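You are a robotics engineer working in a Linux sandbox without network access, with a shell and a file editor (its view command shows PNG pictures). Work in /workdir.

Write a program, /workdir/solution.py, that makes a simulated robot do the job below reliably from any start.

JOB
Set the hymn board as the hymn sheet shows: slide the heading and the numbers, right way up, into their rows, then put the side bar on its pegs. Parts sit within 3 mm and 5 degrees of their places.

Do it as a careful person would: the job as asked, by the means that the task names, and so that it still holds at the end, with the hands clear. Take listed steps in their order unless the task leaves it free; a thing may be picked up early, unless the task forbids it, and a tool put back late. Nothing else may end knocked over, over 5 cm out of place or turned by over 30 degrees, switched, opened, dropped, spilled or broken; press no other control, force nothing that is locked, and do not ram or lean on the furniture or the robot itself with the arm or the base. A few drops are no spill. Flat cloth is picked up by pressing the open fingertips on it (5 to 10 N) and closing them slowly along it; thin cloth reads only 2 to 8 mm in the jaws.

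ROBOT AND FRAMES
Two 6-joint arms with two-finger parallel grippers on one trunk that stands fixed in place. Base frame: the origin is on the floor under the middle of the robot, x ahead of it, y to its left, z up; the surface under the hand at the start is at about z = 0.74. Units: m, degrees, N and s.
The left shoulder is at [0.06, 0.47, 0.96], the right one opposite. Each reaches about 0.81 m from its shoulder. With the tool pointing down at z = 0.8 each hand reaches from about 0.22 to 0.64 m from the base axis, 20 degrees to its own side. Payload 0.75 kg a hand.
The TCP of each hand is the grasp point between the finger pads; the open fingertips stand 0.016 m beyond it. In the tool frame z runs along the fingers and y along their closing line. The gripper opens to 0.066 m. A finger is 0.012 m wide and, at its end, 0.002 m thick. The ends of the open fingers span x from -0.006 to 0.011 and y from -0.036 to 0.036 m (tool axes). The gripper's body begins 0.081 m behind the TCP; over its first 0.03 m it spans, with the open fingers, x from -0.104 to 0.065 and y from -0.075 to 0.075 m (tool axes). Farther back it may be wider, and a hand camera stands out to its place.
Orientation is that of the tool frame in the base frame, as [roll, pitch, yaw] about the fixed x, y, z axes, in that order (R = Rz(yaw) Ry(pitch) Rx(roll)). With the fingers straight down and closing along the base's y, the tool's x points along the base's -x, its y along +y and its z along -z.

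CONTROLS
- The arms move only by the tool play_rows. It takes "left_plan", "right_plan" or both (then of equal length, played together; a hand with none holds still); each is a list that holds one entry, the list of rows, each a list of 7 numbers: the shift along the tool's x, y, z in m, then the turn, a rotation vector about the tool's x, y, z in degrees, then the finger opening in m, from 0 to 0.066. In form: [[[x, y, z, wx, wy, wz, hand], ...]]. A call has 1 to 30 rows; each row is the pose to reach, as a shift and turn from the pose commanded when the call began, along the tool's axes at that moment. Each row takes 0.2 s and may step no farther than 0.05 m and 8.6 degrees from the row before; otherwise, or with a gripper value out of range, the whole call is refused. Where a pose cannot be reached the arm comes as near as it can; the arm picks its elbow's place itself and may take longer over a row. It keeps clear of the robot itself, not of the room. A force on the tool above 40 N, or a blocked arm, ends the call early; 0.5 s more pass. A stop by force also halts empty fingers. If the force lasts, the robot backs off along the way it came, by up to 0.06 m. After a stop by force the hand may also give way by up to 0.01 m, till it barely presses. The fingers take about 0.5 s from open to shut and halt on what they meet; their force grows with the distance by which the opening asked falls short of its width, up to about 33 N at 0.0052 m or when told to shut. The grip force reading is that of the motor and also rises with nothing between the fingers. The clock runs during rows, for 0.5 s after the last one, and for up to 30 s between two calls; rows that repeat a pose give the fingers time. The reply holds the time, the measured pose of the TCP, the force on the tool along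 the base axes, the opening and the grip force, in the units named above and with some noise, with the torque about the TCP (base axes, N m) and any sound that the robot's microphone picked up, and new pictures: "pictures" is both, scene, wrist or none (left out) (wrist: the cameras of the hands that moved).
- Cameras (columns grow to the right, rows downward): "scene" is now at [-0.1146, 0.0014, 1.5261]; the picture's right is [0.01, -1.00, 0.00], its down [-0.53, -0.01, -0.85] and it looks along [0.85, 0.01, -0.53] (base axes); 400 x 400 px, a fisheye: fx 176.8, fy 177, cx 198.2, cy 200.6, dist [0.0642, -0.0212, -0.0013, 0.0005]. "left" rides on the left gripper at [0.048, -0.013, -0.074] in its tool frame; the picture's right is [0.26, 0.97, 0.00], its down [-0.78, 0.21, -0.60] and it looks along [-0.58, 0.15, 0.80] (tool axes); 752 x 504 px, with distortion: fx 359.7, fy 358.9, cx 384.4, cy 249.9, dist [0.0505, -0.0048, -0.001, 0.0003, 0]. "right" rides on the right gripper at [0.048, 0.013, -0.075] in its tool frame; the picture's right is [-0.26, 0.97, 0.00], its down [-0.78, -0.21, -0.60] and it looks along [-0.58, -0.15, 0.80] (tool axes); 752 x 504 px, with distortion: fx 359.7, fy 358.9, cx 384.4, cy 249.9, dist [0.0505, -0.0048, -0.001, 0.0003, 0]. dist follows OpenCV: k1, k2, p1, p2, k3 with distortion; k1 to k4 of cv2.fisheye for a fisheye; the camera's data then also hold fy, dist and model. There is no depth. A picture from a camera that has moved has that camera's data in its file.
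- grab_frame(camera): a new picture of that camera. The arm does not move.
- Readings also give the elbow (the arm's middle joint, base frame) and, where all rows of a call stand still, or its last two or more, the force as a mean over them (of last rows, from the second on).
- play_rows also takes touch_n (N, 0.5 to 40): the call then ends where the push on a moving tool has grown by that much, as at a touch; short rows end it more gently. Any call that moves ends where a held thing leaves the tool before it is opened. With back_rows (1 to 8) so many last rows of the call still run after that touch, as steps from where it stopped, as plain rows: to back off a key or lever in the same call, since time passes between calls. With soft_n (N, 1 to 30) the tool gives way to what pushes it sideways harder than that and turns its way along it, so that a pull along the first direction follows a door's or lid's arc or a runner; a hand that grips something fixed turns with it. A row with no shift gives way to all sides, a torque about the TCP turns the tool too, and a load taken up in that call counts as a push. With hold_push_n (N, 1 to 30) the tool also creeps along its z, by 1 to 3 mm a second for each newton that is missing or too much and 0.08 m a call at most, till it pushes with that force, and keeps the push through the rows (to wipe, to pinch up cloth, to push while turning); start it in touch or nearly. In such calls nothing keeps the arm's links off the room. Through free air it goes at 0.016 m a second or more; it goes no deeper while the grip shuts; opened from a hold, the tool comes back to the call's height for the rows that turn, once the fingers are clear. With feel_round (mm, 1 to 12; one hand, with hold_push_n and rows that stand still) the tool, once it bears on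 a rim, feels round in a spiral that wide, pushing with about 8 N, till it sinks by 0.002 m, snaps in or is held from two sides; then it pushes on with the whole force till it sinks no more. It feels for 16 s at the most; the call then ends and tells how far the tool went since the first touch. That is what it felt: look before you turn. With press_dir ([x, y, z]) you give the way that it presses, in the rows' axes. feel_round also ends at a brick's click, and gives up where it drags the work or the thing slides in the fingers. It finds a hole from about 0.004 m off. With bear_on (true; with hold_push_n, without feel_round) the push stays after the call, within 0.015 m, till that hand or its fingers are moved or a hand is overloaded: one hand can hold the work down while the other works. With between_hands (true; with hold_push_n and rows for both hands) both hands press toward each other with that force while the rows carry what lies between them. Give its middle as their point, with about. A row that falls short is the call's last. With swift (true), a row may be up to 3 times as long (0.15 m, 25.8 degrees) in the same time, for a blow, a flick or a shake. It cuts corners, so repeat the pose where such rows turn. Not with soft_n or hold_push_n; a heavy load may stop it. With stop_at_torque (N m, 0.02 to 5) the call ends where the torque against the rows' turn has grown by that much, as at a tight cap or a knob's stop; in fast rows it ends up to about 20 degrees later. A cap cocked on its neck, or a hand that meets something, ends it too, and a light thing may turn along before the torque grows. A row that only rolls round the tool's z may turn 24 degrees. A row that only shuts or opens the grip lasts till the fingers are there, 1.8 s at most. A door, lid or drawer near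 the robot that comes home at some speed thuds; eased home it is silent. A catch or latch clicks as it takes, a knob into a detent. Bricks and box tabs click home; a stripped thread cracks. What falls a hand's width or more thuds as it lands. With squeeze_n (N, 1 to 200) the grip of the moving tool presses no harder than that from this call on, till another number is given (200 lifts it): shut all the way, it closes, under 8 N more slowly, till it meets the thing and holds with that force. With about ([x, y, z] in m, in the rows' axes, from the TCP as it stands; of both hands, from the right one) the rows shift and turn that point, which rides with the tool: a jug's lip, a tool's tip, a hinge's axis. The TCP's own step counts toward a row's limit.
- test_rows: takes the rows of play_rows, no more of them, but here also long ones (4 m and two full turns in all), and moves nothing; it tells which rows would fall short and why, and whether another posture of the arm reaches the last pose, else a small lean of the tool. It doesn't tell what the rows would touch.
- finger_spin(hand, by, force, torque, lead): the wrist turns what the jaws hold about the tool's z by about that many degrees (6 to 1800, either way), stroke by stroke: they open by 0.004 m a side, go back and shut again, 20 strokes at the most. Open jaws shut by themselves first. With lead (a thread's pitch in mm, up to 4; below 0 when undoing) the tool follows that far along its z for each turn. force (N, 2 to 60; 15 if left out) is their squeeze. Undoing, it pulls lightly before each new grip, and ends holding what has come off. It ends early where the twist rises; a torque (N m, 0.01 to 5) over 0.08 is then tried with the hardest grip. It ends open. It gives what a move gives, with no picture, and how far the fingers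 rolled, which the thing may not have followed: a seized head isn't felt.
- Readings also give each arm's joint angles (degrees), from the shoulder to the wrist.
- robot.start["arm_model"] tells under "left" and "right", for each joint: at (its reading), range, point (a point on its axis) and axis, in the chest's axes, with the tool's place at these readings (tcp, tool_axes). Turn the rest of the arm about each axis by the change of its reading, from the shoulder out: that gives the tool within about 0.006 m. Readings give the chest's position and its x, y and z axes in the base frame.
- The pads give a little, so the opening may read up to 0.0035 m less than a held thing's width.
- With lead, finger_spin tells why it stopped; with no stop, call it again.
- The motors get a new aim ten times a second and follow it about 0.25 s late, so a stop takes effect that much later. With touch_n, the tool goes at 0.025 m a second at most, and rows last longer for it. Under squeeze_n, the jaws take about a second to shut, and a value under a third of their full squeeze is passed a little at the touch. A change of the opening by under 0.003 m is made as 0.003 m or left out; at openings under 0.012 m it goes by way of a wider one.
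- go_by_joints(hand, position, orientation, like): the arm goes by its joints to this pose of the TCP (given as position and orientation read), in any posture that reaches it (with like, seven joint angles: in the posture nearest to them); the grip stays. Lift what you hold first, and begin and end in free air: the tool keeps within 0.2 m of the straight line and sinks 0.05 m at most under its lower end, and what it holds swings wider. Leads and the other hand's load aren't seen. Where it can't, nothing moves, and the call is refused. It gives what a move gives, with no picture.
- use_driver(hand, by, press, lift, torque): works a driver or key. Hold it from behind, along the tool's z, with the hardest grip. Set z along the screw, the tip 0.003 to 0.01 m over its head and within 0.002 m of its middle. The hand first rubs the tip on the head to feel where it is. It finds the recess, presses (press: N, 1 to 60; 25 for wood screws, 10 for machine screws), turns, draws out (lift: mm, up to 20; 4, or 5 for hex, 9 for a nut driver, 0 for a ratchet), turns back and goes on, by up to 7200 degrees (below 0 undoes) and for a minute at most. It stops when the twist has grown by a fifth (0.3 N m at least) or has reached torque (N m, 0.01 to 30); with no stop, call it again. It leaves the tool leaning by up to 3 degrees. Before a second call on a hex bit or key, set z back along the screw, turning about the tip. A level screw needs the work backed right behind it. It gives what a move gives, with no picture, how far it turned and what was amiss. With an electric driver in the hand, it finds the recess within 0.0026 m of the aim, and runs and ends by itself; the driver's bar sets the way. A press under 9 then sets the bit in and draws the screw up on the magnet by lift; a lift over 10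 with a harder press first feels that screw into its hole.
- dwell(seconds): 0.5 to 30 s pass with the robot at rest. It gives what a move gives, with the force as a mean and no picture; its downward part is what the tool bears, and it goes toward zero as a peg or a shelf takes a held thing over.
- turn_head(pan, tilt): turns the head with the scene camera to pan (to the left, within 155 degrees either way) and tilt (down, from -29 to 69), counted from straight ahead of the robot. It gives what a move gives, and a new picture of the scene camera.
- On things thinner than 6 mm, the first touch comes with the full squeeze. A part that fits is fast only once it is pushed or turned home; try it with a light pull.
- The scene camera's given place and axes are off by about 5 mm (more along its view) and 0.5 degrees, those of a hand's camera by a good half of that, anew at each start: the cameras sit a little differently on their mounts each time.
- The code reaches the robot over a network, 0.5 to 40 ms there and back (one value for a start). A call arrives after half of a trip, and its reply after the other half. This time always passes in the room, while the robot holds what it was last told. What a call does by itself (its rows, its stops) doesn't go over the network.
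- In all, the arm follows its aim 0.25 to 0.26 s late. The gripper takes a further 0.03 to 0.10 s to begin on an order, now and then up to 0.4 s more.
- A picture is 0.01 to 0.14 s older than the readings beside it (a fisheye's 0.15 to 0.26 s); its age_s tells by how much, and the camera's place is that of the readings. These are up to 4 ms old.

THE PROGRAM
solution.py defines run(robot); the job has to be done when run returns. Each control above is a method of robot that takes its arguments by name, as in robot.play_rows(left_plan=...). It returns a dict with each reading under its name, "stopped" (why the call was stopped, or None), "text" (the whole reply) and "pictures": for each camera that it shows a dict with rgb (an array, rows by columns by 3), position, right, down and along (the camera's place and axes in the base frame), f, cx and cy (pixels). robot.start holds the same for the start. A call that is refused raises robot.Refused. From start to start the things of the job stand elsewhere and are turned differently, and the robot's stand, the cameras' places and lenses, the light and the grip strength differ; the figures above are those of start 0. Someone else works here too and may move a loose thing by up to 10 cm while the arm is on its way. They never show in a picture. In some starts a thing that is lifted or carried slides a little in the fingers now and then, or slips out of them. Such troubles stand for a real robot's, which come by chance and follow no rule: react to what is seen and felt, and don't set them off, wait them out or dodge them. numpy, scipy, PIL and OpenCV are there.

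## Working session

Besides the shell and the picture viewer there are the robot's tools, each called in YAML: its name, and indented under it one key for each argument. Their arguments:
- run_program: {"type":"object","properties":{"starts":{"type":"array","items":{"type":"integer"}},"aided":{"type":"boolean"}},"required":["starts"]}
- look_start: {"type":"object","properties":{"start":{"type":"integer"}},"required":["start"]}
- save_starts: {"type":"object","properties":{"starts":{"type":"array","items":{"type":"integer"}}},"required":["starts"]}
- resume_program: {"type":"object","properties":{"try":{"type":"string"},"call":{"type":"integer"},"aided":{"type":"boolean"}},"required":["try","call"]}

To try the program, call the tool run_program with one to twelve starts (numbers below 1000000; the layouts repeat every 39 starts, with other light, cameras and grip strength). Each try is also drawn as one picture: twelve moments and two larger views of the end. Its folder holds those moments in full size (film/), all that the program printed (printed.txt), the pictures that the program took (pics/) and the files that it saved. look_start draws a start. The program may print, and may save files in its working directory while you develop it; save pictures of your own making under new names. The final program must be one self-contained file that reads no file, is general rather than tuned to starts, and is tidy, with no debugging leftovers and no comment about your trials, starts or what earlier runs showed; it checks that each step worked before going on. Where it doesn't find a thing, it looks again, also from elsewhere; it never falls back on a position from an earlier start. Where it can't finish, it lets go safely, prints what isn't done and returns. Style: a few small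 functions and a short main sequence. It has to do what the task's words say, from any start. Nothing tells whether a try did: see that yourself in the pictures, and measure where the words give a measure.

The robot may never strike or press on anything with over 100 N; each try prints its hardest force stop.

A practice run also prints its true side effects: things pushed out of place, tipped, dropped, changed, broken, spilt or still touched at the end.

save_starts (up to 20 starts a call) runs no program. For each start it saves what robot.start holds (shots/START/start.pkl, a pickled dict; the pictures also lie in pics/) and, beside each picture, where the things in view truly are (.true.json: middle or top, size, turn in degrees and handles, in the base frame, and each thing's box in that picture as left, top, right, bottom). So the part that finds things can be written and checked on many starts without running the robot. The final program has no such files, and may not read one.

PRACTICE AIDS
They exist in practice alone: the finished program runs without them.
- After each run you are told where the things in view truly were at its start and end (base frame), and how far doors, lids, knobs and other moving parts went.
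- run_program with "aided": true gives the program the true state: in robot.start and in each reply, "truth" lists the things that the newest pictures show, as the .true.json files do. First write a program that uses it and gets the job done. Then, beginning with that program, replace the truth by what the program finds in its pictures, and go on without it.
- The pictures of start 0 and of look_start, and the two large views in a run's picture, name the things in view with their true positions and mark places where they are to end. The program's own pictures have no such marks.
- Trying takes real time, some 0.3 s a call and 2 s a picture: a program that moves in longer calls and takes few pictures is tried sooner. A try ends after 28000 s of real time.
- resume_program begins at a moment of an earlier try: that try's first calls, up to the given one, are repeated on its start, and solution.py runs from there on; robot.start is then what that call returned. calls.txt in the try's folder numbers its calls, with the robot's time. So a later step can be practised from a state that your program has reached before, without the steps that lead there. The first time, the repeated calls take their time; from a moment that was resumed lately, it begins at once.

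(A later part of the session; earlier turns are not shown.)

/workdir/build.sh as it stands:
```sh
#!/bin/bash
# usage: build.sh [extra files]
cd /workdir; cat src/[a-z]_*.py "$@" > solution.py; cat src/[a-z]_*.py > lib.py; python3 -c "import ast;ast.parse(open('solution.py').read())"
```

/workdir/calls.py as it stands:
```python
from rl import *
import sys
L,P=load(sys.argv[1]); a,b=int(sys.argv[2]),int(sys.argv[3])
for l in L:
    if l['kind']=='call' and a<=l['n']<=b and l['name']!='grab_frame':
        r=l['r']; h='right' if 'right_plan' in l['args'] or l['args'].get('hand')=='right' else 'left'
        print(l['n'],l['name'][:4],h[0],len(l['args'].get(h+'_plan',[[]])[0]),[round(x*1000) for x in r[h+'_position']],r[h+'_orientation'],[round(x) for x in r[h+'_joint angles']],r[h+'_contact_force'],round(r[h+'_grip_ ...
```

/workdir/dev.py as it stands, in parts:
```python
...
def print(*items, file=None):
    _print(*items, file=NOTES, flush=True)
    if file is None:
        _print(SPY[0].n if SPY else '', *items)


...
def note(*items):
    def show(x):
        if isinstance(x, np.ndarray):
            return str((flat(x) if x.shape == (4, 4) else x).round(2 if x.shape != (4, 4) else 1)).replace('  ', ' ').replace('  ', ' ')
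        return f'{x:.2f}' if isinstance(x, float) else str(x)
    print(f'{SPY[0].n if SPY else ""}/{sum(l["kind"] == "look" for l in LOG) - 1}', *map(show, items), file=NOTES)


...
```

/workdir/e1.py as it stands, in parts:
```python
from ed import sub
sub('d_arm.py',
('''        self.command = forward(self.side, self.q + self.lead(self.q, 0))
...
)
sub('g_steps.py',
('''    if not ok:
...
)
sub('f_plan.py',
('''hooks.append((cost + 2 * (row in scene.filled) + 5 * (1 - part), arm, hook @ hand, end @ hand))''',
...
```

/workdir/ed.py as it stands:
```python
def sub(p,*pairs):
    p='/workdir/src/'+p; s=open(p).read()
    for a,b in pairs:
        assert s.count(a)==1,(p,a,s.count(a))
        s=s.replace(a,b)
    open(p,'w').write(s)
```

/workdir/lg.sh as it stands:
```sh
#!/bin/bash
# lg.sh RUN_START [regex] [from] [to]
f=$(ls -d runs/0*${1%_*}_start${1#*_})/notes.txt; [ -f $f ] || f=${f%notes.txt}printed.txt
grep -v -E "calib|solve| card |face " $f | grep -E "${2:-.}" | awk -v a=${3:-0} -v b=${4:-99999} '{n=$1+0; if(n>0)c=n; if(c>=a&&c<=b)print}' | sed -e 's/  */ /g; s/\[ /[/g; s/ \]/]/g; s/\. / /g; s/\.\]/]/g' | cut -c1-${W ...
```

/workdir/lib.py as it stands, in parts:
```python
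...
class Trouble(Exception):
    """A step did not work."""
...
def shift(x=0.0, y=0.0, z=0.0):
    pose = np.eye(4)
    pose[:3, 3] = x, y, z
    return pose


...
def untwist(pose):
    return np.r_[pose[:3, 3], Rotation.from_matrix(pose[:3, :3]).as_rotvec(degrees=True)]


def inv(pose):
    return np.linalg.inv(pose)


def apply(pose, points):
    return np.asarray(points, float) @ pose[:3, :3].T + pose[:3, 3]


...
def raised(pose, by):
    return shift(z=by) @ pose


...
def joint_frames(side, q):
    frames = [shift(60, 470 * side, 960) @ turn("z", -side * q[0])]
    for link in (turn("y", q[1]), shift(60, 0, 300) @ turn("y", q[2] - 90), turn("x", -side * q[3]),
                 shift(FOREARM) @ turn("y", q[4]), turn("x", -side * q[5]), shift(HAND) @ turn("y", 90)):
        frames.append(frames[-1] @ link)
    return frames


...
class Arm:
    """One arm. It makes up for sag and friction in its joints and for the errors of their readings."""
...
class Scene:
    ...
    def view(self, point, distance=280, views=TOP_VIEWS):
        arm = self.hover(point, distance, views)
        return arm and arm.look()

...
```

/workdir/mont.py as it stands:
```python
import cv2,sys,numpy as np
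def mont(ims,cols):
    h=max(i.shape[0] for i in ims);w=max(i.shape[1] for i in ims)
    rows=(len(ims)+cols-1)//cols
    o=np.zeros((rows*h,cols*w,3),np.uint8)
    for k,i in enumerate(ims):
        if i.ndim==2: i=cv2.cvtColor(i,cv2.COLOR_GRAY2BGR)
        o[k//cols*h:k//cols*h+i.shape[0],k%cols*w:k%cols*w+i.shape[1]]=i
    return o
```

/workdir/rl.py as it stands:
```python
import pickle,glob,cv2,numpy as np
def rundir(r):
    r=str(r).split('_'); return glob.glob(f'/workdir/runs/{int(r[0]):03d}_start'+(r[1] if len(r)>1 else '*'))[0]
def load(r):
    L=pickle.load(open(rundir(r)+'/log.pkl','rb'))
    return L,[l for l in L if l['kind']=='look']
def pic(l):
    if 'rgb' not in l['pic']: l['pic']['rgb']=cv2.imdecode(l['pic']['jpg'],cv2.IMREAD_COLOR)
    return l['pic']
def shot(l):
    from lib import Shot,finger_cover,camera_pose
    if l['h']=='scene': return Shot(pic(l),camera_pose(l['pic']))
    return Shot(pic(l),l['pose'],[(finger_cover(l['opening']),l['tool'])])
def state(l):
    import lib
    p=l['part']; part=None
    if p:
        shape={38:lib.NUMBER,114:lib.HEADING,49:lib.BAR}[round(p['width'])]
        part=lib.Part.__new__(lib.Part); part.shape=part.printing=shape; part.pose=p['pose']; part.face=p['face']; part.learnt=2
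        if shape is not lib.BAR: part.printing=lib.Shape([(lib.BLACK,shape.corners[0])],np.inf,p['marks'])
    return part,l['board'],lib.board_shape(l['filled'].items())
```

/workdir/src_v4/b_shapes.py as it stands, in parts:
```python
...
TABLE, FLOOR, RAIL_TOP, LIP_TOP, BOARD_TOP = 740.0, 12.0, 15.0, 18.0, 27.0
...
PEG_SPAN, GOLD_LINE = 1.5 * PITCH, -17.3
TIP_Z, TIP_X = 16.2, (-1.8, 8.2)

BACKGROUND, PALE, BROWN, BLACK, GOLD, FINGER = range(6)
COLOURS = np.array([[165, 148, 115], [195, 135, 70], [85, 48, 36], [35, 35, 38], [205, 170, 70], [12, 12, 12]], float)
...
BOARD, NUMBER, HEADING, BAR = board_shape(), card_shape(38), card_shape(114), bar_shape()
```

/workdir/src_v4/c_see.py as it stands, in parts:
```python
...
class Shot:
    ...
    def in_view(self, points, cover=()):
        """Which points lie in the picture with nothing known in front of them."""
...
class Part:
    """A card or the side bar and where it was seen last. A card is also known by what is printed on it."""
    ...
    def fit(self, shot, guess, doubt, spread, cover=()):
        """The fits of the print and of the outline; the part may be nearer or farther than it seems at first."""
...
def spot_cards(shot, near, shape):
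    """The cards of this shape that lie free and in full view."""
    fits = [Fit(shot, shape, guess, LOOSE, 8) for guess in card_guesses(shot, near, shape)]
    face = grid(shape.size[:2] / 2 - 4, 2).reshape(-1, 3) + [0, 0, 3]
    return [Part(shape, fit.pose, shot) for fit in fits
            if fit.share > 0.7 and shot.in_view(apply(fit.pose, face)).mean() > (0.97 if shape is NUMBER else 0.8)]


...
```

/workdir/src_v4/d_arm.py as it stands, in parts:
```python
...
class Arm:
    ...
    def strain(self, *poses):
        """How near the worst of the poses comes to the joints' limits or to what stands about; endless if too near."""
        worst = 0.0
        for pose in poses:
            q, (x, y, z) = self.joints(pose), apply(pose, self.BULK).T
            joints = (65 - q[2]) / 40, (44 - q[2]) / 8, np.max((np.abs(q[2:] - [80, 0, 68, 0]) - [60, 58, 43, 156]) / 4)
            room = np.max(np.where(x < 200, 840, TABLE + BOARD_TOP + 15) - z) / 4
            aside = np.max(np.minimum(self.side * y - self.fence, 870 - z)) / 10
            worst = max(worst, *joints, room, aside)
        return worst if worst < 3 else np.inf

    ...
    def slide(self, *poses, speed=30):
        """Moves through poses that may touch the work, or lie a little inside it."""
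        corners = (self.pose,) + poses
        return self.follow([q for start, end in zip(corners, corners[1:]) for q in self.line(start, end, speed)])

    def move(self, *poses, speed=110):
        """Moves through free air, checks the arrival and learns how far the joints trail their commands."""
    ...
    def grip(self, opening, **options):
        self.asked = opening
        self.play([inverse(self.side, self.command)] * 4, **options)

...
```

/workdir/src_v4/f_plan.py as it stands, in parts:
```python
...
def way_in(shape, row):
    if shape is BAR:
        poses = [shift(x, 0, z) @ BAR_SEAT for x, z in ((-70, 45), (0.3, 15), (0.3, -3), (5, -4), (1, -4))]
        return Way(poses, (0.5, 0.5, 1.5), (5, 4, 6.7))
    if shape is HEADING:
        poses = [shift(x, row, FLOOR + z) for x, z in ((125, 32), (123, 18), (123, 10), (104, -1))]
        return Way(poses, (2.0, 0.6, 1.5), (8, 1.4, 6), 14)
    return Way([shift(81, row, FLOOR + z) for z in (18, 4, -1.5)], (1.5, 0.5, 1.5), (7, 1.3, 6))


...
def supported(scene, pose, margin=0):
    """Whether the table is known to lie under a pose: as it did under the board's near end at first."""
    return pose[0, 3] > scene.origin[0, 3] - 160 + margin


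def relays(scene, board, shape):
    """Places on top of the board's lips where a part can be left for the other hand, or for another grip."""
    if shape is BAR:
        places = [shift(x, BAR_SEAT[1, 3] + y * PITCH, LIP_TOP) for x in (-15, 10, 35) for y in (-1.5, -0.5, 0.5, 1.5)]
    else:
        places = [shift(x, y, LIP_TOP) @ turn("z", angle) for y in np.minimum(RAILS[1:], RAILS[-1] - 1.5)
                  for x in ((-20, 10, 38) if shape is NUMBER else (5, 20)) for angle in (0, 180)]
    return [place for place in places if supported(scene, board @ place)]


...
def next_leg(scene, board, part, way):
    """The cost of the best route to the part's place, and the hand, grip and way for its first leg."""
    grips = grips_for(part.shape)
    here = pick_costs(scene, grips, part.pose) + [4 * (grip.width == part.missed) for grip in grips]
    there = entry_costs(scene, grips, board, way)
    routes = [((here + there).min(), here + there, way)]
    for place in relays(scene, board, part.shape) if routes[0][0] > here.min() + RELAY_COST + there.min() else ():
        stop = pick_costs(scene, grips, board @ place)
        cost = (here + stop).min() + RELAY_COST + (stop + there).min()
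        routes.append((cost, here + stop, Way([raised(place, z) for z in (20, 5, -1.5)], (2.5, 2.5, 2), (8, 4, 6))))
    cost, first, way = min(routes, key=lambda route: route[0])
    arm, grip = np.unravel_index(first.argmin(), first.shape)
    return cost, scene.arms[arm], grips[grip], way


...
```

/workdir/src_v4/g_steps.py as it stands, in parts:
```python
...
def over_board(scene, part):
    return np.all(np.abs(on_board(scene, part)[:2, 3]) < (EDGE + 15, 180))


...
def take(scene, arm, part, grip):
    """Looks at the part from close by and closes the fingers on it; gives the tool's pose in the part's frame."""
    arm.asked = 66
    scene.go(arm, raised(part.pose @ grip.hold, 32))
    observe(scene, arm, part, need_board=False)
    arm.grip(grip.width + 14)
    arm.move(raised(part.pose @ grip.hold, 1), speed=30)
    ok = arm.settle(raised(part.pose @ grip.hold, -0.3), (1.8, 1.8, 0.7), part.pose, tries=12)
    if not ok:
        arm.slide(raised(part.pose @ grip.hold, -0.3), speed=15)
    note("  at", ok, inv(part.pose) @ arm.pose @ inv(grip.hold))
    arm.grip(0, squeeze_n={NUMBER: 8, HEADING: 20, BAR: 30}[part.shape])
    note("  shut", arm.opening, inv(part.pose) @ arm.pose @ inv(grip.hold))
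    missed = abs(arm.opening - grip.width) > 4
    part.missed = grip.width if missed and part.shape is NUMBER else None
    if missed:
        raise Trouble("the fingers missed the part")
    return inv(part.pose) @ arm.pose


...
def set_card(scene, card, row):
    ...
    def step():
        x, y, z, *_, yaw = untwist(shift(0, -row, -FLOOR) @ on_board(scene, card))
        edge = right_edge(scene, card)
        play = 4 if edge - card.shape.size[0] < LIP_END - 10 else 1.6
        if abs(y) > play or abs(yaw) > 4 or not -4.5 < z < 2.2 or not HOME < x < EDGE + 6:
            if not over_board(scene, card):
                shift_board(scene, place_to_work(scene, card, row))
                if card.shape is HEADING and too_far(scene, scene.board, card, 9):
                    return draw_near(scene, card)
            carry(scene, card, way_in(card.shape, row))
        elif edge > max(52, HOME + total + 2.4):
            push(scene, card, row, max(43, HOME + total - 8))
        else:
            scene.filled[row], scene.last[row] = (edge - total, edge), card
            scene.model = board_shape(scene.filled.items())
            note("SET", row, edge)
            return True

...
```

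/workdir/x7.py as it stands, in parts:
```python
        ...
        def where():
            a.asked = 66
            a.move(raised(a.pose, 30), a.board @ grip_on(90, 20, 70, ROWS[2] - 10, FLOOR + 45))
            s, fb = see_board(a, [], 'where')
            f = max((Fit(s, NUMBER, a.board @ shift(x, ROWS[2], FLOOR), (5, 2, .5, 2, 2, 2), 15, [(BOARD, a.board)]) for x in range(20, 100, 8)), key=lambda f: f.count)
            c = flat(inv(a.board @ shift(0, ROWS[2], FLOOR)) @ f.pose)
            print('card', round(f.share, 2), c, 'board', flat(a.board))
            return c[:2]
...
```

```bash
cd /workdir && W=125 ./lg.sh 34_82 "carry|trying|SET|miss|aim" 640 990; echo; W=125 ./lg.sh 34_93 "carry|trying|SET|miss|aim" 270 380; echo; W=125 ./lg.sh 34_91 "carry|trying|SET|shift|lag|push" 620 640; python3 calls.py 34_91 626 634 | cut -c1-150; W=125 ./lg.sh 34_90 "carry|trying|twins" 320 360; python3 calls.py 34_90 345 352 | cut -c1-150
```

```text
658/132 aim False [-3.3 5.9 0.4 0.4 -0 0.5]
681/133 aim False [-1.4 4.3 0.2 0.4 0.3 0.3]
704/134 aim False [-3.3 7 0.2 0.4 0.2 0.4]
727/135 aim False [-2 3.7 -0.7 0.5 0.2 0.2]
729/136 miss [2.19 4.71 5.71]
753/137 aim False [-3 5.7 -0.4 0.5 0 0.7]
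trying again: the part does not go in
765/139 carry 49.00 3.92 left [-90 -4 -0] [0 18.92] [10 -112.7 16.5 0 0 0]
799/142 aim False [-1.4 4.5 0.3 0.6 -0.1 0.4]
822/143 aim False [-4 8.6 0.5 0.5 -0.3 1.1]
845/144 aim False [-1.7 5.6 -0.2 0.5 -0.3 0.2]
868/145 aim False [-1.4 2.9 -0.5 0.4 -0.3 0.1]
870/146 miss [7.67 4.23 0.97]
trying again: the board is not where it was
884/149 carry 49.00 3.91 left [-90 -4 -0] [0 18.92] [10 -112.7 16.5 0 0 0]
916/152 aim False [-4.4 9.5 0.7 0.7 -0.4 1]
939/153 aim False [-0.7 3.5 -0.7 0 -0.2 -0.2]
941/154 miss [7.91 3.84 0.43]
952/158 carry 49.00 0.83 right [90 -4 -0] [-0 -18.92] [84.5 -21.2 8 0 0 0]
970/161 aim True [-0.1 0.5 -0.3 -0.1 0.1 -0.1]
974/162 miss [1.71 1.26 5.02]
986/166 SET bar [83.2 -21.5 9.1 0.2 0.3 -0]

291/71 SET -21.20 48.98
291/71 carry 38.00 2.63 left [90 -20 -0] [-0 -6.67] [-20 -112.7 16.5 0 0 0]
302/74 aim True [-0.3 0.4 1.2 -0.2 0.1 0.1]
304/75 miss [1.13 1.15 6.35]
308/76 aim True [-0.3 0.7 0.8 0.1 0.2 -0]
310/77 miss [1.2 0.55 6.61]
314/78 aim True [-1.2 -0.1 0.5 0 0.1 -0.2]
316/79 miss [3.64 1.07 6.56]
320/80 aim True [-1.8 0.9 0.6 -0.2 0.2 0.2]
322/81 miss [2.25 2.58 6.45]
326/82 aim True [-1.2 -0.2 0.7 0 0 0.1]
328/83 miss [2.44 2.05 6.51]
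332/84 aim True [-2.1 1.1 0.6 0 0.2 0.3]
334/85 miss [2.73 3.69 6.21]
340/86 aim True [0.8 0.2 0.3 -0 -0 -0.4]
342/87 miss [0.68 0.17 6.54]
trying again: the part does not go in
356/89 carry 38.00 2.64 left [90 -20 -0] [-0 -6.67] [-20 -112.7 16.5 0 0 0]
370/92 aim True [-0.6 -0 -0.8 -0.1 0.1 0]
372/93 miss [0.16 0.06 2.44]
376/94 carry 38.00 0.00 right [90 -20 -0] [-0 -6.67] [81 -21.2 10.5 0 0 0]
trying again: the right arm was stopped: stopped in row 9 (right hand): the held thing left the tool; the commanded pose is n

626/132 push 0.00 right [90 -20 -0] 23 43
trying again: the right arm was stopped: stopped in row 7 (right hand): the force on the tool passed its limit at 40 N (the r
627 play r 4 [416, -142, 794] [-176.4, -19.6, 4.2] [47, 31, 0, 102, -20, 32, -122] [5.1, 6.6, -4.1] 65.9 
629 play r 4 [416, -141, 794] [-175.9, -19.8, 4.4] [47, 31, 0, 102, -20, 31, -122] [5.5, 6.7, -3.8] 24.1 
630 play r 4 [417, -141, 777] [-175.8, -20.0, 4.3] [47, 33, 0, 102, -22, 28, -120] [-3.3, -2.8, 3.4] 24.1 
631 play r 5 [418, -140, 772] [-175.7, -20.4, 4.2] [47, 34, 0, 102, -23, 28, -119] [-5.3, -6.2, 11.4] 23.6 
632 play r 11 [424, -119, 774] [-175.7, -20.9, 2.9] [48, 36, 0, 97, -23, 31, -117] [3.1, 4.1, 3.2] 24.5 stopped in row 7 (right hand): the force on th
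633 go_b r 0 [424, -119, 774] [-175.7, -20.9, 3.0] [48, 36, 0, 97, -23, 31, -117] [0.6, -0.5, 1.3] 24.5 
634 go_b l 0 [326, 463, 982] [178.8, 4.7, 62.9] [-2, -14, 0, 121, 5, 75, -120] [0.2, 0.6, -0.3] 65.5 
320/83 carry 38.00 2.50 left [-90 -20 0] [0 6.67] [-20 -112.7 16.5 0 0 180]
trying again: the left arm was stopped: stopped in row 14 (left hand): the held thing left the tool; the commanded pose is no
342/87 twins 0.75 [444.6 -62.8 750.6 1.5 -0.3 -90.9] 0.99 [444.5 -23.6 751.1 0 -1 -91.5] 0.52 [450.2 6.7 740.3 0.7 -2.6 -92.9
342/87 carry 38.00 2.06 right [-90 -20 0] [0 6.67] [81 -82.2 10.5 0 0 0]
trying again: the right arm did not get where it was sent
359/90 twins 0.67 [443.5 -60.7 752.8 1.5 -1.1 -91.3] 0.99 [444.3 -23.3 751.3 0.1 -0.7 -91.4] 0.52 [448.7 9.2 743.6 1.3 -3.3 -
359/90 carry 38.00 2.50 left [-90 -20 0] [0 6.67] [-20 -112.7 16.5 0 0 180]
345 play r 9 [298, 149, 804] [165.3, -28.5, 146.6] [61, 69, 0, 29, 29, 66, 91] [-8.3, -15.6, 4.0] 65.7 
347 play r 4 [299, 151, 808] [164.2, -28.6, 147.4] [61, 69, 0, 28, 29, 66, 90] [-0.1, -0.1, 3.5] 53.7 
348 play r 8 [300, 154, 812] [163.2, -28.9, 147.8] [61, 69, 0, 28, 29, 66, 90] [-5.4, -8.2, 6.3] 53.7 
349 go_b r 0 [296, 149, 802] [165.1, -28.8, 147.2] [61, 69, 0, 29, 29, 66, 90] [7.7, 14.1, -3.6] 53.7 
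350 play r 7 [297, 151, 801] [164.2, -29.2, 147.6] [61, 69, 0, 29, 30, 65, 89] [-2.9, -4.5, 5.0] 53.7 
351 go_b r 0 [296, 150, 801] [164.6, -29.1, 147.5] [61, 69, 0, 29, 30, 65, 89] [-4.3, -8.0, -0.9] 53.7 
352 play r 5 [296, 150, 835] [164.5, -29.0, 147.9] [61, 67, 0, 26, 29, 70, 91] [-0.5, 0.4, -4.1] 53.7 
```

```bash
cd /workdir && cat > t42.py <<'EOF'
from lib import *
from rl import *
np.set_printoptions(suppress=True,precision=0,linewidth=200)
q=np.array([61,69,29,29,66,90.]); F=joint_frames(-1,q)
print([f[:3,3] for f in F]); print(apply(F[-1],Arm.BULK)); print('cam',apply(F[-1],[48,13,-75]))
for r in ('34_79','34_96','34_88','34_82','34_85'):
    L,P=load(r); print(r,min(p['board'][0,3] for p in P if 'board' in p))
EOF
python3 t42.py; W=125 ./lg.sh 34_90 "." 333 352;  W=125 ./lg.sh 34_96 "carry|trying|aim|miss|down|shift|find|board" 540 625 | cut -c1-110; python3 - <<'EOF'
import cv2,numpy as np,sys
sys.path.insert(0,'/workdir')
from mont import mont
from rl import *
ims=[]
for r,i in (('34_90',87),('34_90',88),('34_91',133),('34_91',135)):
    L,P=load(r); im=cv2.resize((255*(pic(P[i])['rgb'][:,:,::-1]/255.)**.6).astype(np.uint8),None,fx=.7,fy=.7); cv2.putText(im,f'{r} {i}',(5,18),0,.6,(0,255,0),2); ims.append(im)
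cv2.imwrite('/workdir/v/a.png',mont(ims,2))
EOF
```

```text
[array([  60., -470.,  960.]), array([  60., -470.,  960.]), array([ 206., -206., 1011.]), array([ 206., -206., 1011.]), array([350.,  54., 970.]), array([350.,  54., 970.]), array([301., 148., 800.])]
[[378.  37. 812.]
 [385.  23. 838.]
 [416.  81. 826.]
 [424.  67. 851.]
 [254. 119. 893.]
 [262. 105. 919.]
 [292. 163. 907.]
 [300. 149. 932.]
 [369. 165. 886.]
 [273.  54. 852.]
 [351. 165. 860.]
 [278.  79. 834.]
 [328. 116. 828.]
 [296. 137. 849.]]
cam [293. 145. 890.]
34_79 352.0078123070911
34_96 335.86782210388174
34_88 366.6402039591466
34_82 334.10040383203744
34_85 388.4932245254428
333/85 trouble
339/86 find [464 -23.2 740 0 0 -91.2] 0.82 682 [463.7 -22.7 739.9 0.1 -0.2 -91.2]
342/87 twins 0.75 [444.6 -62.8 750.6 1.5 -0.3 -90.9] 0.99 [444.5 -23.6 751.1 0 -1 -91.5] 0.52 [450.2 6.7 740.3 0.7 -2.6 -92.9
342/87 carry 38.00 2.06 right [-90 -20 0] [0 6.67] [81 -82.2 10.5 0 0 0]
346/88 board 0.49 42 [463.7 -22.9 740 0 -0.2 -91] [0.2 -0 0.08 -0.03 0.05 0.13]
346/88 part 0.86 0.99 272 [-172.9 -171.9 7.1 -7.5 9.9 -35.8] [0.49 -0.83 0.19 -1.01 -1.4 0.09] [-0.16 -0.01 0.13 -0.03 0.92 0
trying again: the right arm did not get where it was sent
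351/88 trouble
545/132 aim True [0.3 -0.2 -1.2 0.2 0.3 0.1]
546/132 down [-0.5 -0.1 10.8 0.2 0.1 0.3] [-6.7 6.8 14.8]
547/132 down [-2.4 1.9 11.3 0.2 0.2 0.3] [-14.2 18.6 14.9]
548/132 down [1.6 2.1 11.1 0.3 -0.3 0.2] [-2.1 0.6 18.1]
549/133 board 0.56 68 [443.6 90.8 738.4 -0.4 -0.6 -87] [-0.86 2.08 -0.84 -0.55 0.24 0.32]
549/133 miss [2 1.28 13.59]
552/134 board 0.63 115 [444.1 86.8 738.3 0.2 -0.3 -86.8] [4.02 0.32 -0.07 0.52 0.28 0.18]
557/134 aim True [-0.4 0.1 0.2 0.3 0.1 0]
558/134 down [-0.1 -0.7 12.2 0.2 -0.1 0] [-11 12 14.9]
559/134 down [-2 1.5 13.1 0.2 0.3 0.3] [-15.9 19.9 16.8]
560/134 down [1.9 1.2 12.7 0.6 -0.7 0.4] [4.9 -7.9 6]
561/135 board 0.54 63 [446.1 86.5 738 -0.3 -0.3 -86.6] [0.47 1.97 -0.34 -0.41 -0.05 0.24]
561/135 miss [1.67 1.92 14.75]
564/136 board 0.62 111 [447.7 81.4 738.4 0.2 -0.3 -86.4] [5.09 1.23 0.35 0.43 0.06 0.25]
566/136 aim True [0 0.1 -1.1 0.1 0.1 -0.1]
567/136 down [2.9 1.8 12.7 0.6 -0.3 -0.3] [-3.2 2.8 13.9]
568/136 down [3.6 2 13.6 0.5 -0.4 -0] [-13.2 16.7 13.7]
569/136 down [7.7 1.5 13.7 0.9 -1.2 0] [9.6 -14.5 2.1]
570/137 board 0.61 85 [447.4 84 737.9 -0.2 -0.3 -86.3] [-2.55 -0.1 -0.5 -0.39 0.03 0.08]
570/137 miss [9.77 1.07 15.67]
573/138 board 0.62 110 [447.6 81.6 738.5 0.2 -0.3 -86.3] [2.43 0.04 0.64 0.38 -0.05 -0.04]
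574/138 aim True [-0.1 -0.3 1 0.2 0.1 -0.1]
575/138 down [-1 -1.3 2.2 -0.1 0.5 -0.1] [-8.2 9.1 4.8]
576/138 down [-3.4 0.2 2.6 -0.1 0.4 0.3] [-13.9 19 6.6]
577/138 down [0.5 -0.1 2.8 0.1 -0.3 0.2] [9.7 -15.3 -1.9]
578/139 board 0.58 67 [452.3 81.9 737.6 -0.7 -0.2 -85.7] [-0.03 4.67 -0.86 -0.83 0.12 0.59]
578/139 miss [0.85 6.07 5.2]
581/140 board 0.51 87 [450.8 76.9 738.4 0 -0.3 -85.7] [4.83 -1.81 0.67 0.72 -0.17 0.05]
589/140 aim True [0.2 -0 0 0.1 0.1 0.1]
590/140 down [-1.6 -1.9 2.3 -0.2 0.5 0.1] [-5.9 8.9 6.2]
591/140 down [-2.8 0.1 2.7 -0.1 0.5 0.4] [-15 19.6 5.9]
592/140 down [0.9 -0.2 2.8 -0 0 0.4] [12.4 -16.1 -3.1]
593/141 board 0.58 68 [455.4 77.7 737.7 -0.7 -0.2 -85.2] [-0.44 4.58 -0.63 -0.79 0.13 0.45]
593/141 miss [1.04 5.98 4.97]
596/142 board 0.46 81 [453.7 72.3 738.9 -0.2 -0.2 -84.9] [5.22 -2.14 1.1 0.58 0.05 0.3]
trying again: the part has turned between the fingers
605/143 find [426.8 440.7 742 0 0 -91.9] 0.87 314 [427 438.1 742.3 0.4 -0.3 -91.5]
607/144 find [453.7 72.3 740 0 0 -84.9] 0.73 596 [453.1 70.8 739 -0.1 -0.8 -84.8]
607/144 shift [-16.14 -9.12 0.97] 2.00 left [-8 -33.4 26.2 180 0 90] [399.8 66.6 765.2 180 0 2]
609/145 board 0.62 271 [453.4 74.2 738.2 -0.1 0.1 -84.9] [-3.37 0.57 -0.8 -0.02 0.84 -0.08]
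619/146 find [443.1 69.7 740 0 0 -84.9] 0.77 605 [451.1 70.9 738.9 0 -0.8 -85]
621/147 board 0.71 340 [451.2 73.6 737.6 -0.1 -0.4 -84.9] [-2.61 0.41 -1.21 -0.12 0.39 0.1]
621/147 shift [-14.26 -11.86 2.39] 2.00 left [-8 -33.4 26.2 180 0 90] [400.3 66 763.8 180 0 2]
623/148 board 0.60 274 [452.1 73.8 739.4 0.1 0.1 -85] [-0.17 0.91 1.74 0.18 0.49 -0.11]
```

View /workdir/v/a.png

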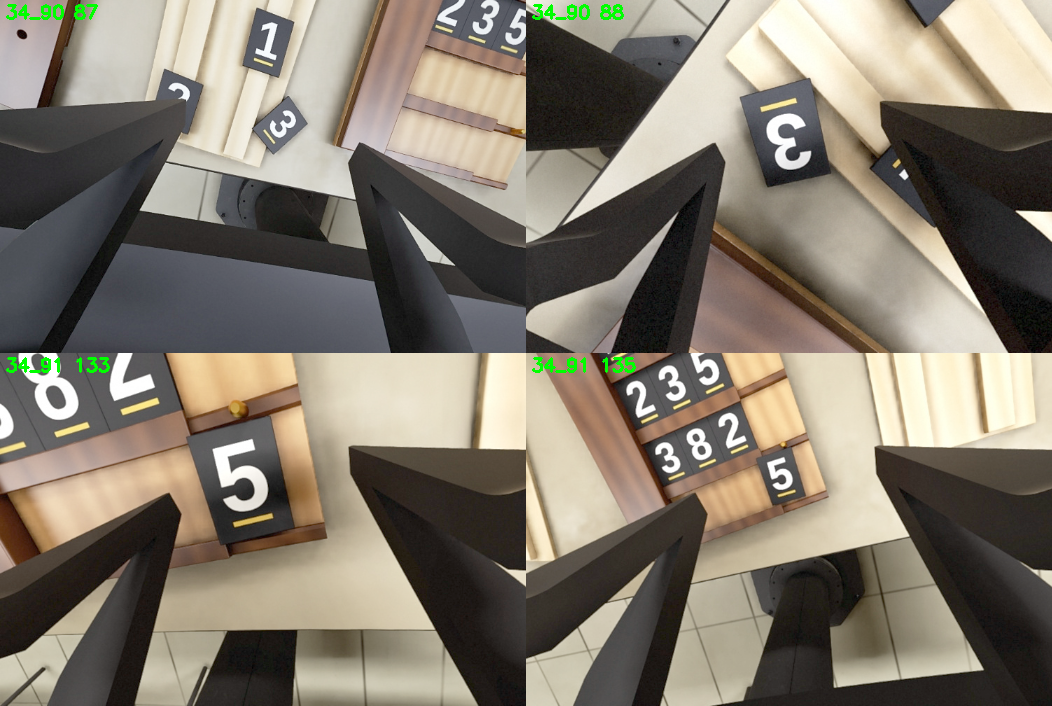

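```bash
cd /workdir && cat > t43.py <<'EOF'
import glob,re,numpy as np
np.set_printoptions(suppress=True,precision=2,linewidth=200)
def pose(l): return np.array(re.findall(r'\[([^\]]*)\]',l)[0].split(),float)
ok=[]
for d in sorted(glob.glob('runs/03[2-9]*')):
    ls=open(d+'/notes.txt').read().split('\n')
    for i,l in enumerate(ls):
        if ' push ' in l:
            prev=[x for x in ls[:i] if ' part ' in x and '[' in x][-1]
            nx=[]
            for x in ls[i+1:]:
                if ' push ' in x or ' carry ' in x or ' SET ' in x: break
                nx.append(x)
            parts=[x for x in nx if ' part ' in x and '[' in x]
            if not parts: continue
            a,b,c=pose(prev),pose(parts[0]),pose(parts[-1])
            if abs(b[0]-81)<10 and ' 23 ' in l:
                if b[0]-c[0]<20: print(d[5:],l.split()[0],a,b,c[0],[x[14:50] for x in nx if 'trying' in x])
                else: ok.append(np.r_[a[1:5],b[1:5]])
ok=np.array(ok); print(len(ok)); print(np.percentile(ok,[0,1,5,50,95,99,100],axis=0))
EOF
python3 t43.py
```

```text
033_start53 76/20 [83.  39.5 10.9 -1.  -0.1 -0.5] [82.8 39.5 10.8 -1.3  0.6 -0.3] 78.8 ['a part is not where it was']
034_start91 626/132 [  74.7 -143.2   13.8    0.1    9.1   -0.4] [  74.5 -143.2   13.9   -0.     9.    -0.4] 68.2 ['the right arm was stopped: stopped i']
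034_start94 238/50 [82.6 39.6 11.  -0.3 -0.  -0.1] [82.7 39.8 10.7  0.3 -1.5 -0.1] 76.1 ['a part is not where it was']
034_start94 253/55 [76.1 40.  10.9  1.3  1.5 -1.1] [76.3 40.1 10.9  0.4 -1.7 -1.1] 68.9 ['a part is not where it was']
261
[[-144.      9.3    -1.7    -2.9  -144.3     9.1    -1.7    -2.8 ]
 [-143.7     9.66   -1.44   -2.14 -143.8     9.4    -1.44   -2.54]
 [-143.6    10.3    -1.     -1.8  -143.6     9.9    -0.9    -1.6 ]
 [ -22.     11.1     0.1     0.2   -21.7    11.      0.2    -0.1 ]
 [  40.2    12.      1.4     1.8    40.3    11.9     1.3     1.4 ]
 [  40.3    12.68    1.98    4.3    40.4    12.34    2.1     3.48]
 [  40.4    13.2     2.9     5.8    40.4    12.7     2.3     6.8 ]]
```

```bash
cd /workdir && cat > e4.py <<'EOF'
from ed import sub
sub('c_see.py',
('''    return [Part(shape, fit.pose, shot) for fit in fits
            if fit.share > 0.7 and shot.in_view(apply(fit.pose, face)).mean() > (0.97 if shape is NUMBER else 0.8)]''',
'''    return [Part(shape, fit.pose, shot) for fit in fits if fit.share > 0.83 and fit.pose[2, 2] > 0.99
            and shot.in_view(apply(fit.pose, face)).mean() > (0.97 if shape is NUMBER else 0.8)]'''),
('"""The cards of this shape that lie free and in full view."""','"""The cards of this shape that lie level, free and in full view."""'))
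sub('b_shapes.py',('TIP_Z, TIP_X = 16.2, (-1.8, 8.2)\n','TIP_Z, TIP_X = 16.2, (-1.8, 8.2)\nTRUNK_FRONT, TRUNK_TOP = 190.0, 830.0\n'))
sub('d_arm.py',
('''            room = np.max(np.where(x < 200, 840, TABLE + BOARD_TOP + 15) - z) / 4
''','''            room = np.max([np.minimum(TRUNK_FRONT - x, TRUNK_TOP - z) + 10, TABLE + BOARD_TOP + 15 - z]) / 4
'''))
sub('f_plan.py',
('(5, 4, 6.7)','(5, 12, 6.7)'),
('(2.5, 2.5, 2), (8, 4, 6))','(2.5, 2.5, 2), (8, 4, 8))'),
('''    return [place for place in places if supported(scene, board @ place)]''',
'''    return [place for place in places
            if supported(scene, board @ place) and (board @ place)[0, 3] - shape.size[1] / 2 > TRUNK_FRONT]'''))
sub('g_steps.py',
('''        x, y, z, *_, yaw = untwist(''','''        x, y, z, _, pitch, yaw = untwist('''),
('''if abs(y) > play or abs(yaw) > 4 or not''','''if abs(y) > play or abs(yaw) > 4 or pitch > 4 * play or not'''),
('''    arm.move(raised(part.pose @ grip.hold, 1), speed=30)
''','''    arm.slide(raised(part.pose @ grip.hold, 1))
    aside, _, above = (inv(part.pose) @ arm.pose @ inv(grip.hold))[:3, 3]
    if part.shape is BAR and above > 5 and abs(aside) > 3 and not over_board(scene, part):
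        arm.slide(part.pose @ shift(30 * np.sign(aside)) @ grip.hold)
        raise Trouble("the side bar had to be drawn clear of something")
'''))
EOF
python3 - <<'EOF'
import sys; sys.path.insert(0,'/workdir')
from rl import *
from lib import *
np.set_printoptions(suppress=True,precision=1,linewidth=200)
L,P=load('34_94'); C={l['n']:l for l in L if l['kind']=='call'}
for i in (167,170,173,176,179,182):
    n=P[i]['n']; a=np.array(C[n+1]['r']['left_position'])*1000
    print(i,[ (np.array(C[k]['r']['left_position'])*1000-a+[0,0,31]) for k in (n+2,n+3,n+4)], P[i]['part']['pose'][:3,3])
EOF
```

```text
167 [array([ 5.4, -6.9,  8.2]), array([ 6.4, -7.7,  8.5]), array([ 5.6, -7.9,  6.7])] [564.9 558.2 739.5]
170 [array([ 3.8, -7.5,  7. ]), array([ 3.9, -6.9,  5.9]), array([ 5.3, -6.2,  5.8])] [565.2 558.5 740.1]
173 [array([ 5.5, -6.7, 10.5]), array([ 5.3, -8.9, 10.4]), array([ 3.9, -9. ,  6.8])] [566.7 569.5 740.2]
176 [array([ 4.3, -9.7,  6.1]), array([ 5. , -9.4,  5.9]), array([ 5.1, -2.3,  6.1])] [566.5 570.1 740.1]
179 [array([ 7.5, -9.6,  8.3]), array([  8. , -11.1,   8.5]), array([ 1.5, -1.4,  3.4])] [568.6 582.  740.4]
182 [array([ 0.8, -1.4, -1.5]), array([-0.6, -1.8, -7. ]), array([-1.3,  0.4, -6.8])] [568.  601.7 740.1]
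```

```bash
cd /workdir && python3 - <<'EOF'
s=open('e4.py').read()
i=s.index("('''    arm.move(raised(part.pose @ grip.hold, 1), speed=30)")
s=s[:i]+'''(\'\'\'    arm.move(raised(part.pose @ grip.hold, 1), speed=30)
\'\'\',\'\'\'    if part.shape is BAR and not over_board(scene, part):
        make_room(arm, part, grip)
    arm.move(raised(part.pose @ grip.hold, 1), speed=30)
\'\'\'),
(\'\'\'def take(\'\'\',\'\'\'def make_room(arm, bar, grip):
    """Lowers the open fingers to the bar; if something beside it pushes one of them onto it, draws it away."""
    arm.slide(raised(bar.pose @ grip.hold, 1))
    aside, _, above = (inv(bar.pose) @ arm.pose @ inv(grip.hold))[:3, 3]
    note("  room", aside, above)
    if above > 5 and abs(aside) > 3:
        arm.slide(bar.pose @ shift(32 * np.sign(aside)) @ grip.hold)
        raise Trouble("the side bar had to be drawn clear")


def take(\'\'\'))
'''
open('e4.py','w').write(s)
EOF
python3 e4.py; cat dev_bar.py; ./build.sh dev.py dev_bar.py; (python3 feas3.py 3 $(seq 0 19) > f0a.txt & python3 feas3.py 3 $(seq 20 38) > f0b.txt; wait); cat f0a.txt f0b.txt | awk '{printf "%s:", $1; for(i=2;i<=NF;i++) if($i ~ /B:|INF|NO|LOOP|\(/) printf " %s",$i; printf "; "}'
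```

```text
def set_hymn_board(scene):
    global BOARD
    scene.filled = {row: (-58, 56) for row in ROWS}
    BOARD = scene.model = board_shape(scene.filled.items())
    meet_board(scene)
    set_bar(scene)
0: B:l4l20; 1: B:l4r4; 2: B:l-28r4(10.2); 3: B:l-4r4; 4: B:l-4r4; 5: H582:r31l20(6.7) B:l-4; 6: B:l-4; 7: B:l-4; 8: B:l-12r4(7.0); 9: H601:r-20(7.7) B:l-12r31(8.8); 10: B:l4r20; 11: B:l-12r4; 12: B:l-4r4; 13: B:l20r12; 14: B:l-12; 15: B:l12r4; 16: H609:r-20l20(8.5) B:l26; 17: B:l4; 18: B:l-12; 19: B:l-4; 20: B:l12r20; 21: B:l4r20; 22: B:l-4r4; 23: B:l-4r12; 24: B:l-4; 25: B:l4r4; 26: B:l-4r20; 27: B:l20; 28: B:l-4r20; 29: B:l-4; 30: H641:r-20(7.8) B:l4l20; 31: B:l-4r4; 32: B:l20; 33: B:l-4r20; 34: B:l12r12; 35: B:l4; 36: B:l-4r4; 37: B:l12; 38: B:l-12r20; 
```

resume_program:
  try: "034_start94"
  call: 735

```text
start 94: the program ran to its end; ended at 3107 s after 732 calls; force stops 0; side effects: none; picture: runs/035_start94/film.png
truly, at the start (base frame, m): hymn board middle [0.558, 0.122, 0.754], turned -89.0 degrees; side bar middle [0.579, 0.494, 0.747], turned -93.0 degrees; number card middle [0.499, 0.297, 0.754], turned -87.0 degrees; number card middle [0.58, 0.367, 0.754], turned -90.0 degrees; number card middle [0.581, 0.299, 0.754], turned -90.0 degrees; number card middle [0.416, 0.364, 0.754], turned -91.0 degrees; number card middle [0.662, 0.368, 0.754], turned -88.0 degrees; number card middle [0.418, -0.135, 0.754], turned -106.0 degrees; number card middle [0.417, 0.296, 0.754], turned -89.0 degrees; number card middle [0.497, -0.155, 0.754], turned -103.0 degrees; number card middle [0.498, 0.365, 0.754], turned -89.0 degrees; number card middle [0.663, 0.3, 0.754], turned -90.0 degrees; number card middle [0.434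, -0.069, 0.754], turned -104.0 degrees; number card middle [0.514, -0.089, 0.754], turned -102.0 degrees; heading card middle [0.609, -0.148, 0.754], turned -103.0 degrees; card rest middle [0.54, 0.332, 0.746], turned -89.0 degrees
truly, at the end (base frame, m): hymn board middle [0.561, 0.111, 0.754], turned -91.0 degrees; side bar middle [0.539, 0.028, 0.759], turned -91.0 degrees; number card middle [0.418, 0.113, 0.754], turned -90.0 degrees; number card middle [0.601, 0.11, 0.754], turned -91.0 degrees; number card middle [0.601, 0.072, 0.754], turned -91.0 degrees; number card middle [0.541, 0.15, 0.754], turned -91.0 degrees; number card middle [0.48, 0.15, 0.754], turned -91.0 degrees; number card middle [0.419, 0.151, 0.754], turned -90.0 degrees; number card middle [0.54, 0.112, 0.754], turned -91.0 degrees; number card middle [0.48, 0.112, 0.754], turned -91.0 degrees; number card middle [0.479, 0.074, 0.754], turned -91.0 degrees; number card middle [0.54, 0.074, 0.754], turned -91.0 degrees; number card middle [0.602, 0.148, 0.754], turned -91.0 degrees; number card middle [0.418, 0.075, 0.754], turned -90.0 degrees; heading card middle [0.662, 0.11, 0.754], turned -91.0 degrees; brass keeper middle [0.397, -0.415, 0.748], turned -98.0 degrees
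27 the left hand does not see the board
50 the left hand does not see the board
80 the left hand does not see the board
142 trying again: the side bar was not found
178 trying again: the side bar was not found
209 trying again: the side bar was not found
235 trying again: the side bar was not found
261 trying again: the side bar was not found
287 trying again: the side bar was not found
313 trying again: the side bar was not found
344 trying again: the side bar was not found
378 trying again: the side bar had to be drawn clear
393 trying again: the side bar had to be drawn clear
666 trying again: the part does not go in
```

```bash
cd /workdir && W=120 ./lg.sh 35_94 "find|trying|room|carry" 100 400 | cut -c1-110 | awk 'NR<16 || NR>100'; W=120 ./lg.sh 35_94 "trying|room|carry|aim|miss|SET|shut|shift" 394 740
```

```text
122/43 find [723.7 -401.5 740 0 0 57]
125/44 find [723.7 -401.5 740 0 0 57]
131/46 find [723.7 -401.5 740 0 0 57]
134/47 find [723.7 -401.5 740 0 0 57]
140/49 find [551.2 -221 740 0 0 75] 0.42 149 [523.8 -223.5 738.1 -0.7 0.1 75.2]
142/50 find [551.2 -221 740 0 0 75] 0.49 197 [527.9 -202.3 742.9 -1.1 -0.9 75.1]
trying again: the side bar was not found
148/52 find [730.3 -402.2 740 0 0 57]
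151/53 find [730.3 -402.2 740 0 0 57]
157/55 find [723.7 -401.5 740 0 0 57]
160/56 find [723.7 -401.5 740 0 0 57]
166/58 find [732 -399.7 740 0 0 57]
169/59 find [732 -399.7 740 0 0 57]
172/60 find [548.3 -220.2 740 0 0 75] 0.43 150 [521.9 -223.1 737.6 -0.8 0.1 75.2]
174/61 find [548.3 -220.2 740 0 0 75] 0.42 170 [512 -197.9 740.7 -0.4 -0.4 75.2]
401/135 carry 49.00 2.12 left [90 -20 -0] [-0 -21.67] [84.5 -21.2 8 0 0 0]
407/136 room 0.55 3.70
422/136 shut 50.00 [0.6 1.7 3.2 0.3 0.3 -0.5]
440/138 aim True [0.2 0.1 -1.1 -0.1 0 -0]
444/139 miss [6.73 0.32 11.1]
462/140 aim True [-0.4 0.5 0.1 0.1 -0 0]
466/141 miss [3.29 0.95 14.37]
474/142 aim True [-0.1 0.2 -0.7 -0 -0.2 -0.1]
478/143 miss [6.54 4.25 16.67]
485/144 aim True [0.2 -0.1 -0.3 -0.4 -0 -0]
489/145 miss [1.48 2.97 5.85]
499/149 carry 49.00 7.13 left [90 -31 -0] [-0 -23.43] [84.5 -21.2 8 0 0 0]
508/150 shut 48.60 [0 0.5 1.1 -0.4 -0.2 0.3]
533/152 aim False [-1.4 0.6 -1.7 -0.3 0.2 0.1]
556/153 aim False [-0.5 -0.9 -2.2 -0.4 0.2 -0.1]
579/154 aim False [-0.7 -0.3 -4.1 0 -0.1 0.1]
583/155 aim True [-0.3 -0.3 -0.8 -0.1 0.4 -0]
587/156 miss [3.91 4.9 16.14]
611/157 aim False [0.1 -0 -1.3 -0.3 0.3 -0]
615/158 miss [5.25 2.53 16.07]
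636/159 aim True [-0.4 -0.1 0.7 -0.1 -0.1 -0]
640/160 miss [5.85 5.71 15.95]
657/161 aim True [-0.1 0.2 -0.9 -0.2 0 -0.2]
661/162 miss [3.51 4.23 16.25]
trying again: the part does not go in
675/165 carry 49.00 2.92 left [90 -26 -0] [-0 -22.64] [84.5 -21.2 8 0 0 0]
682/166 shut 50.00 [0.4 1.4 0.4 0.1 -0.3 0.1]
707/168 aim False [0.9 -0.3 -0.4 -0.4 -0.3 0.1]
714/169 aim True [0.1 0.1 1.1 0 -0.2 -0.1]
718/170 miss [1.42 1.43 5.49]
728/174 SET bar [83 -20.1 9.8 -0.8 -1 -0.1]
```

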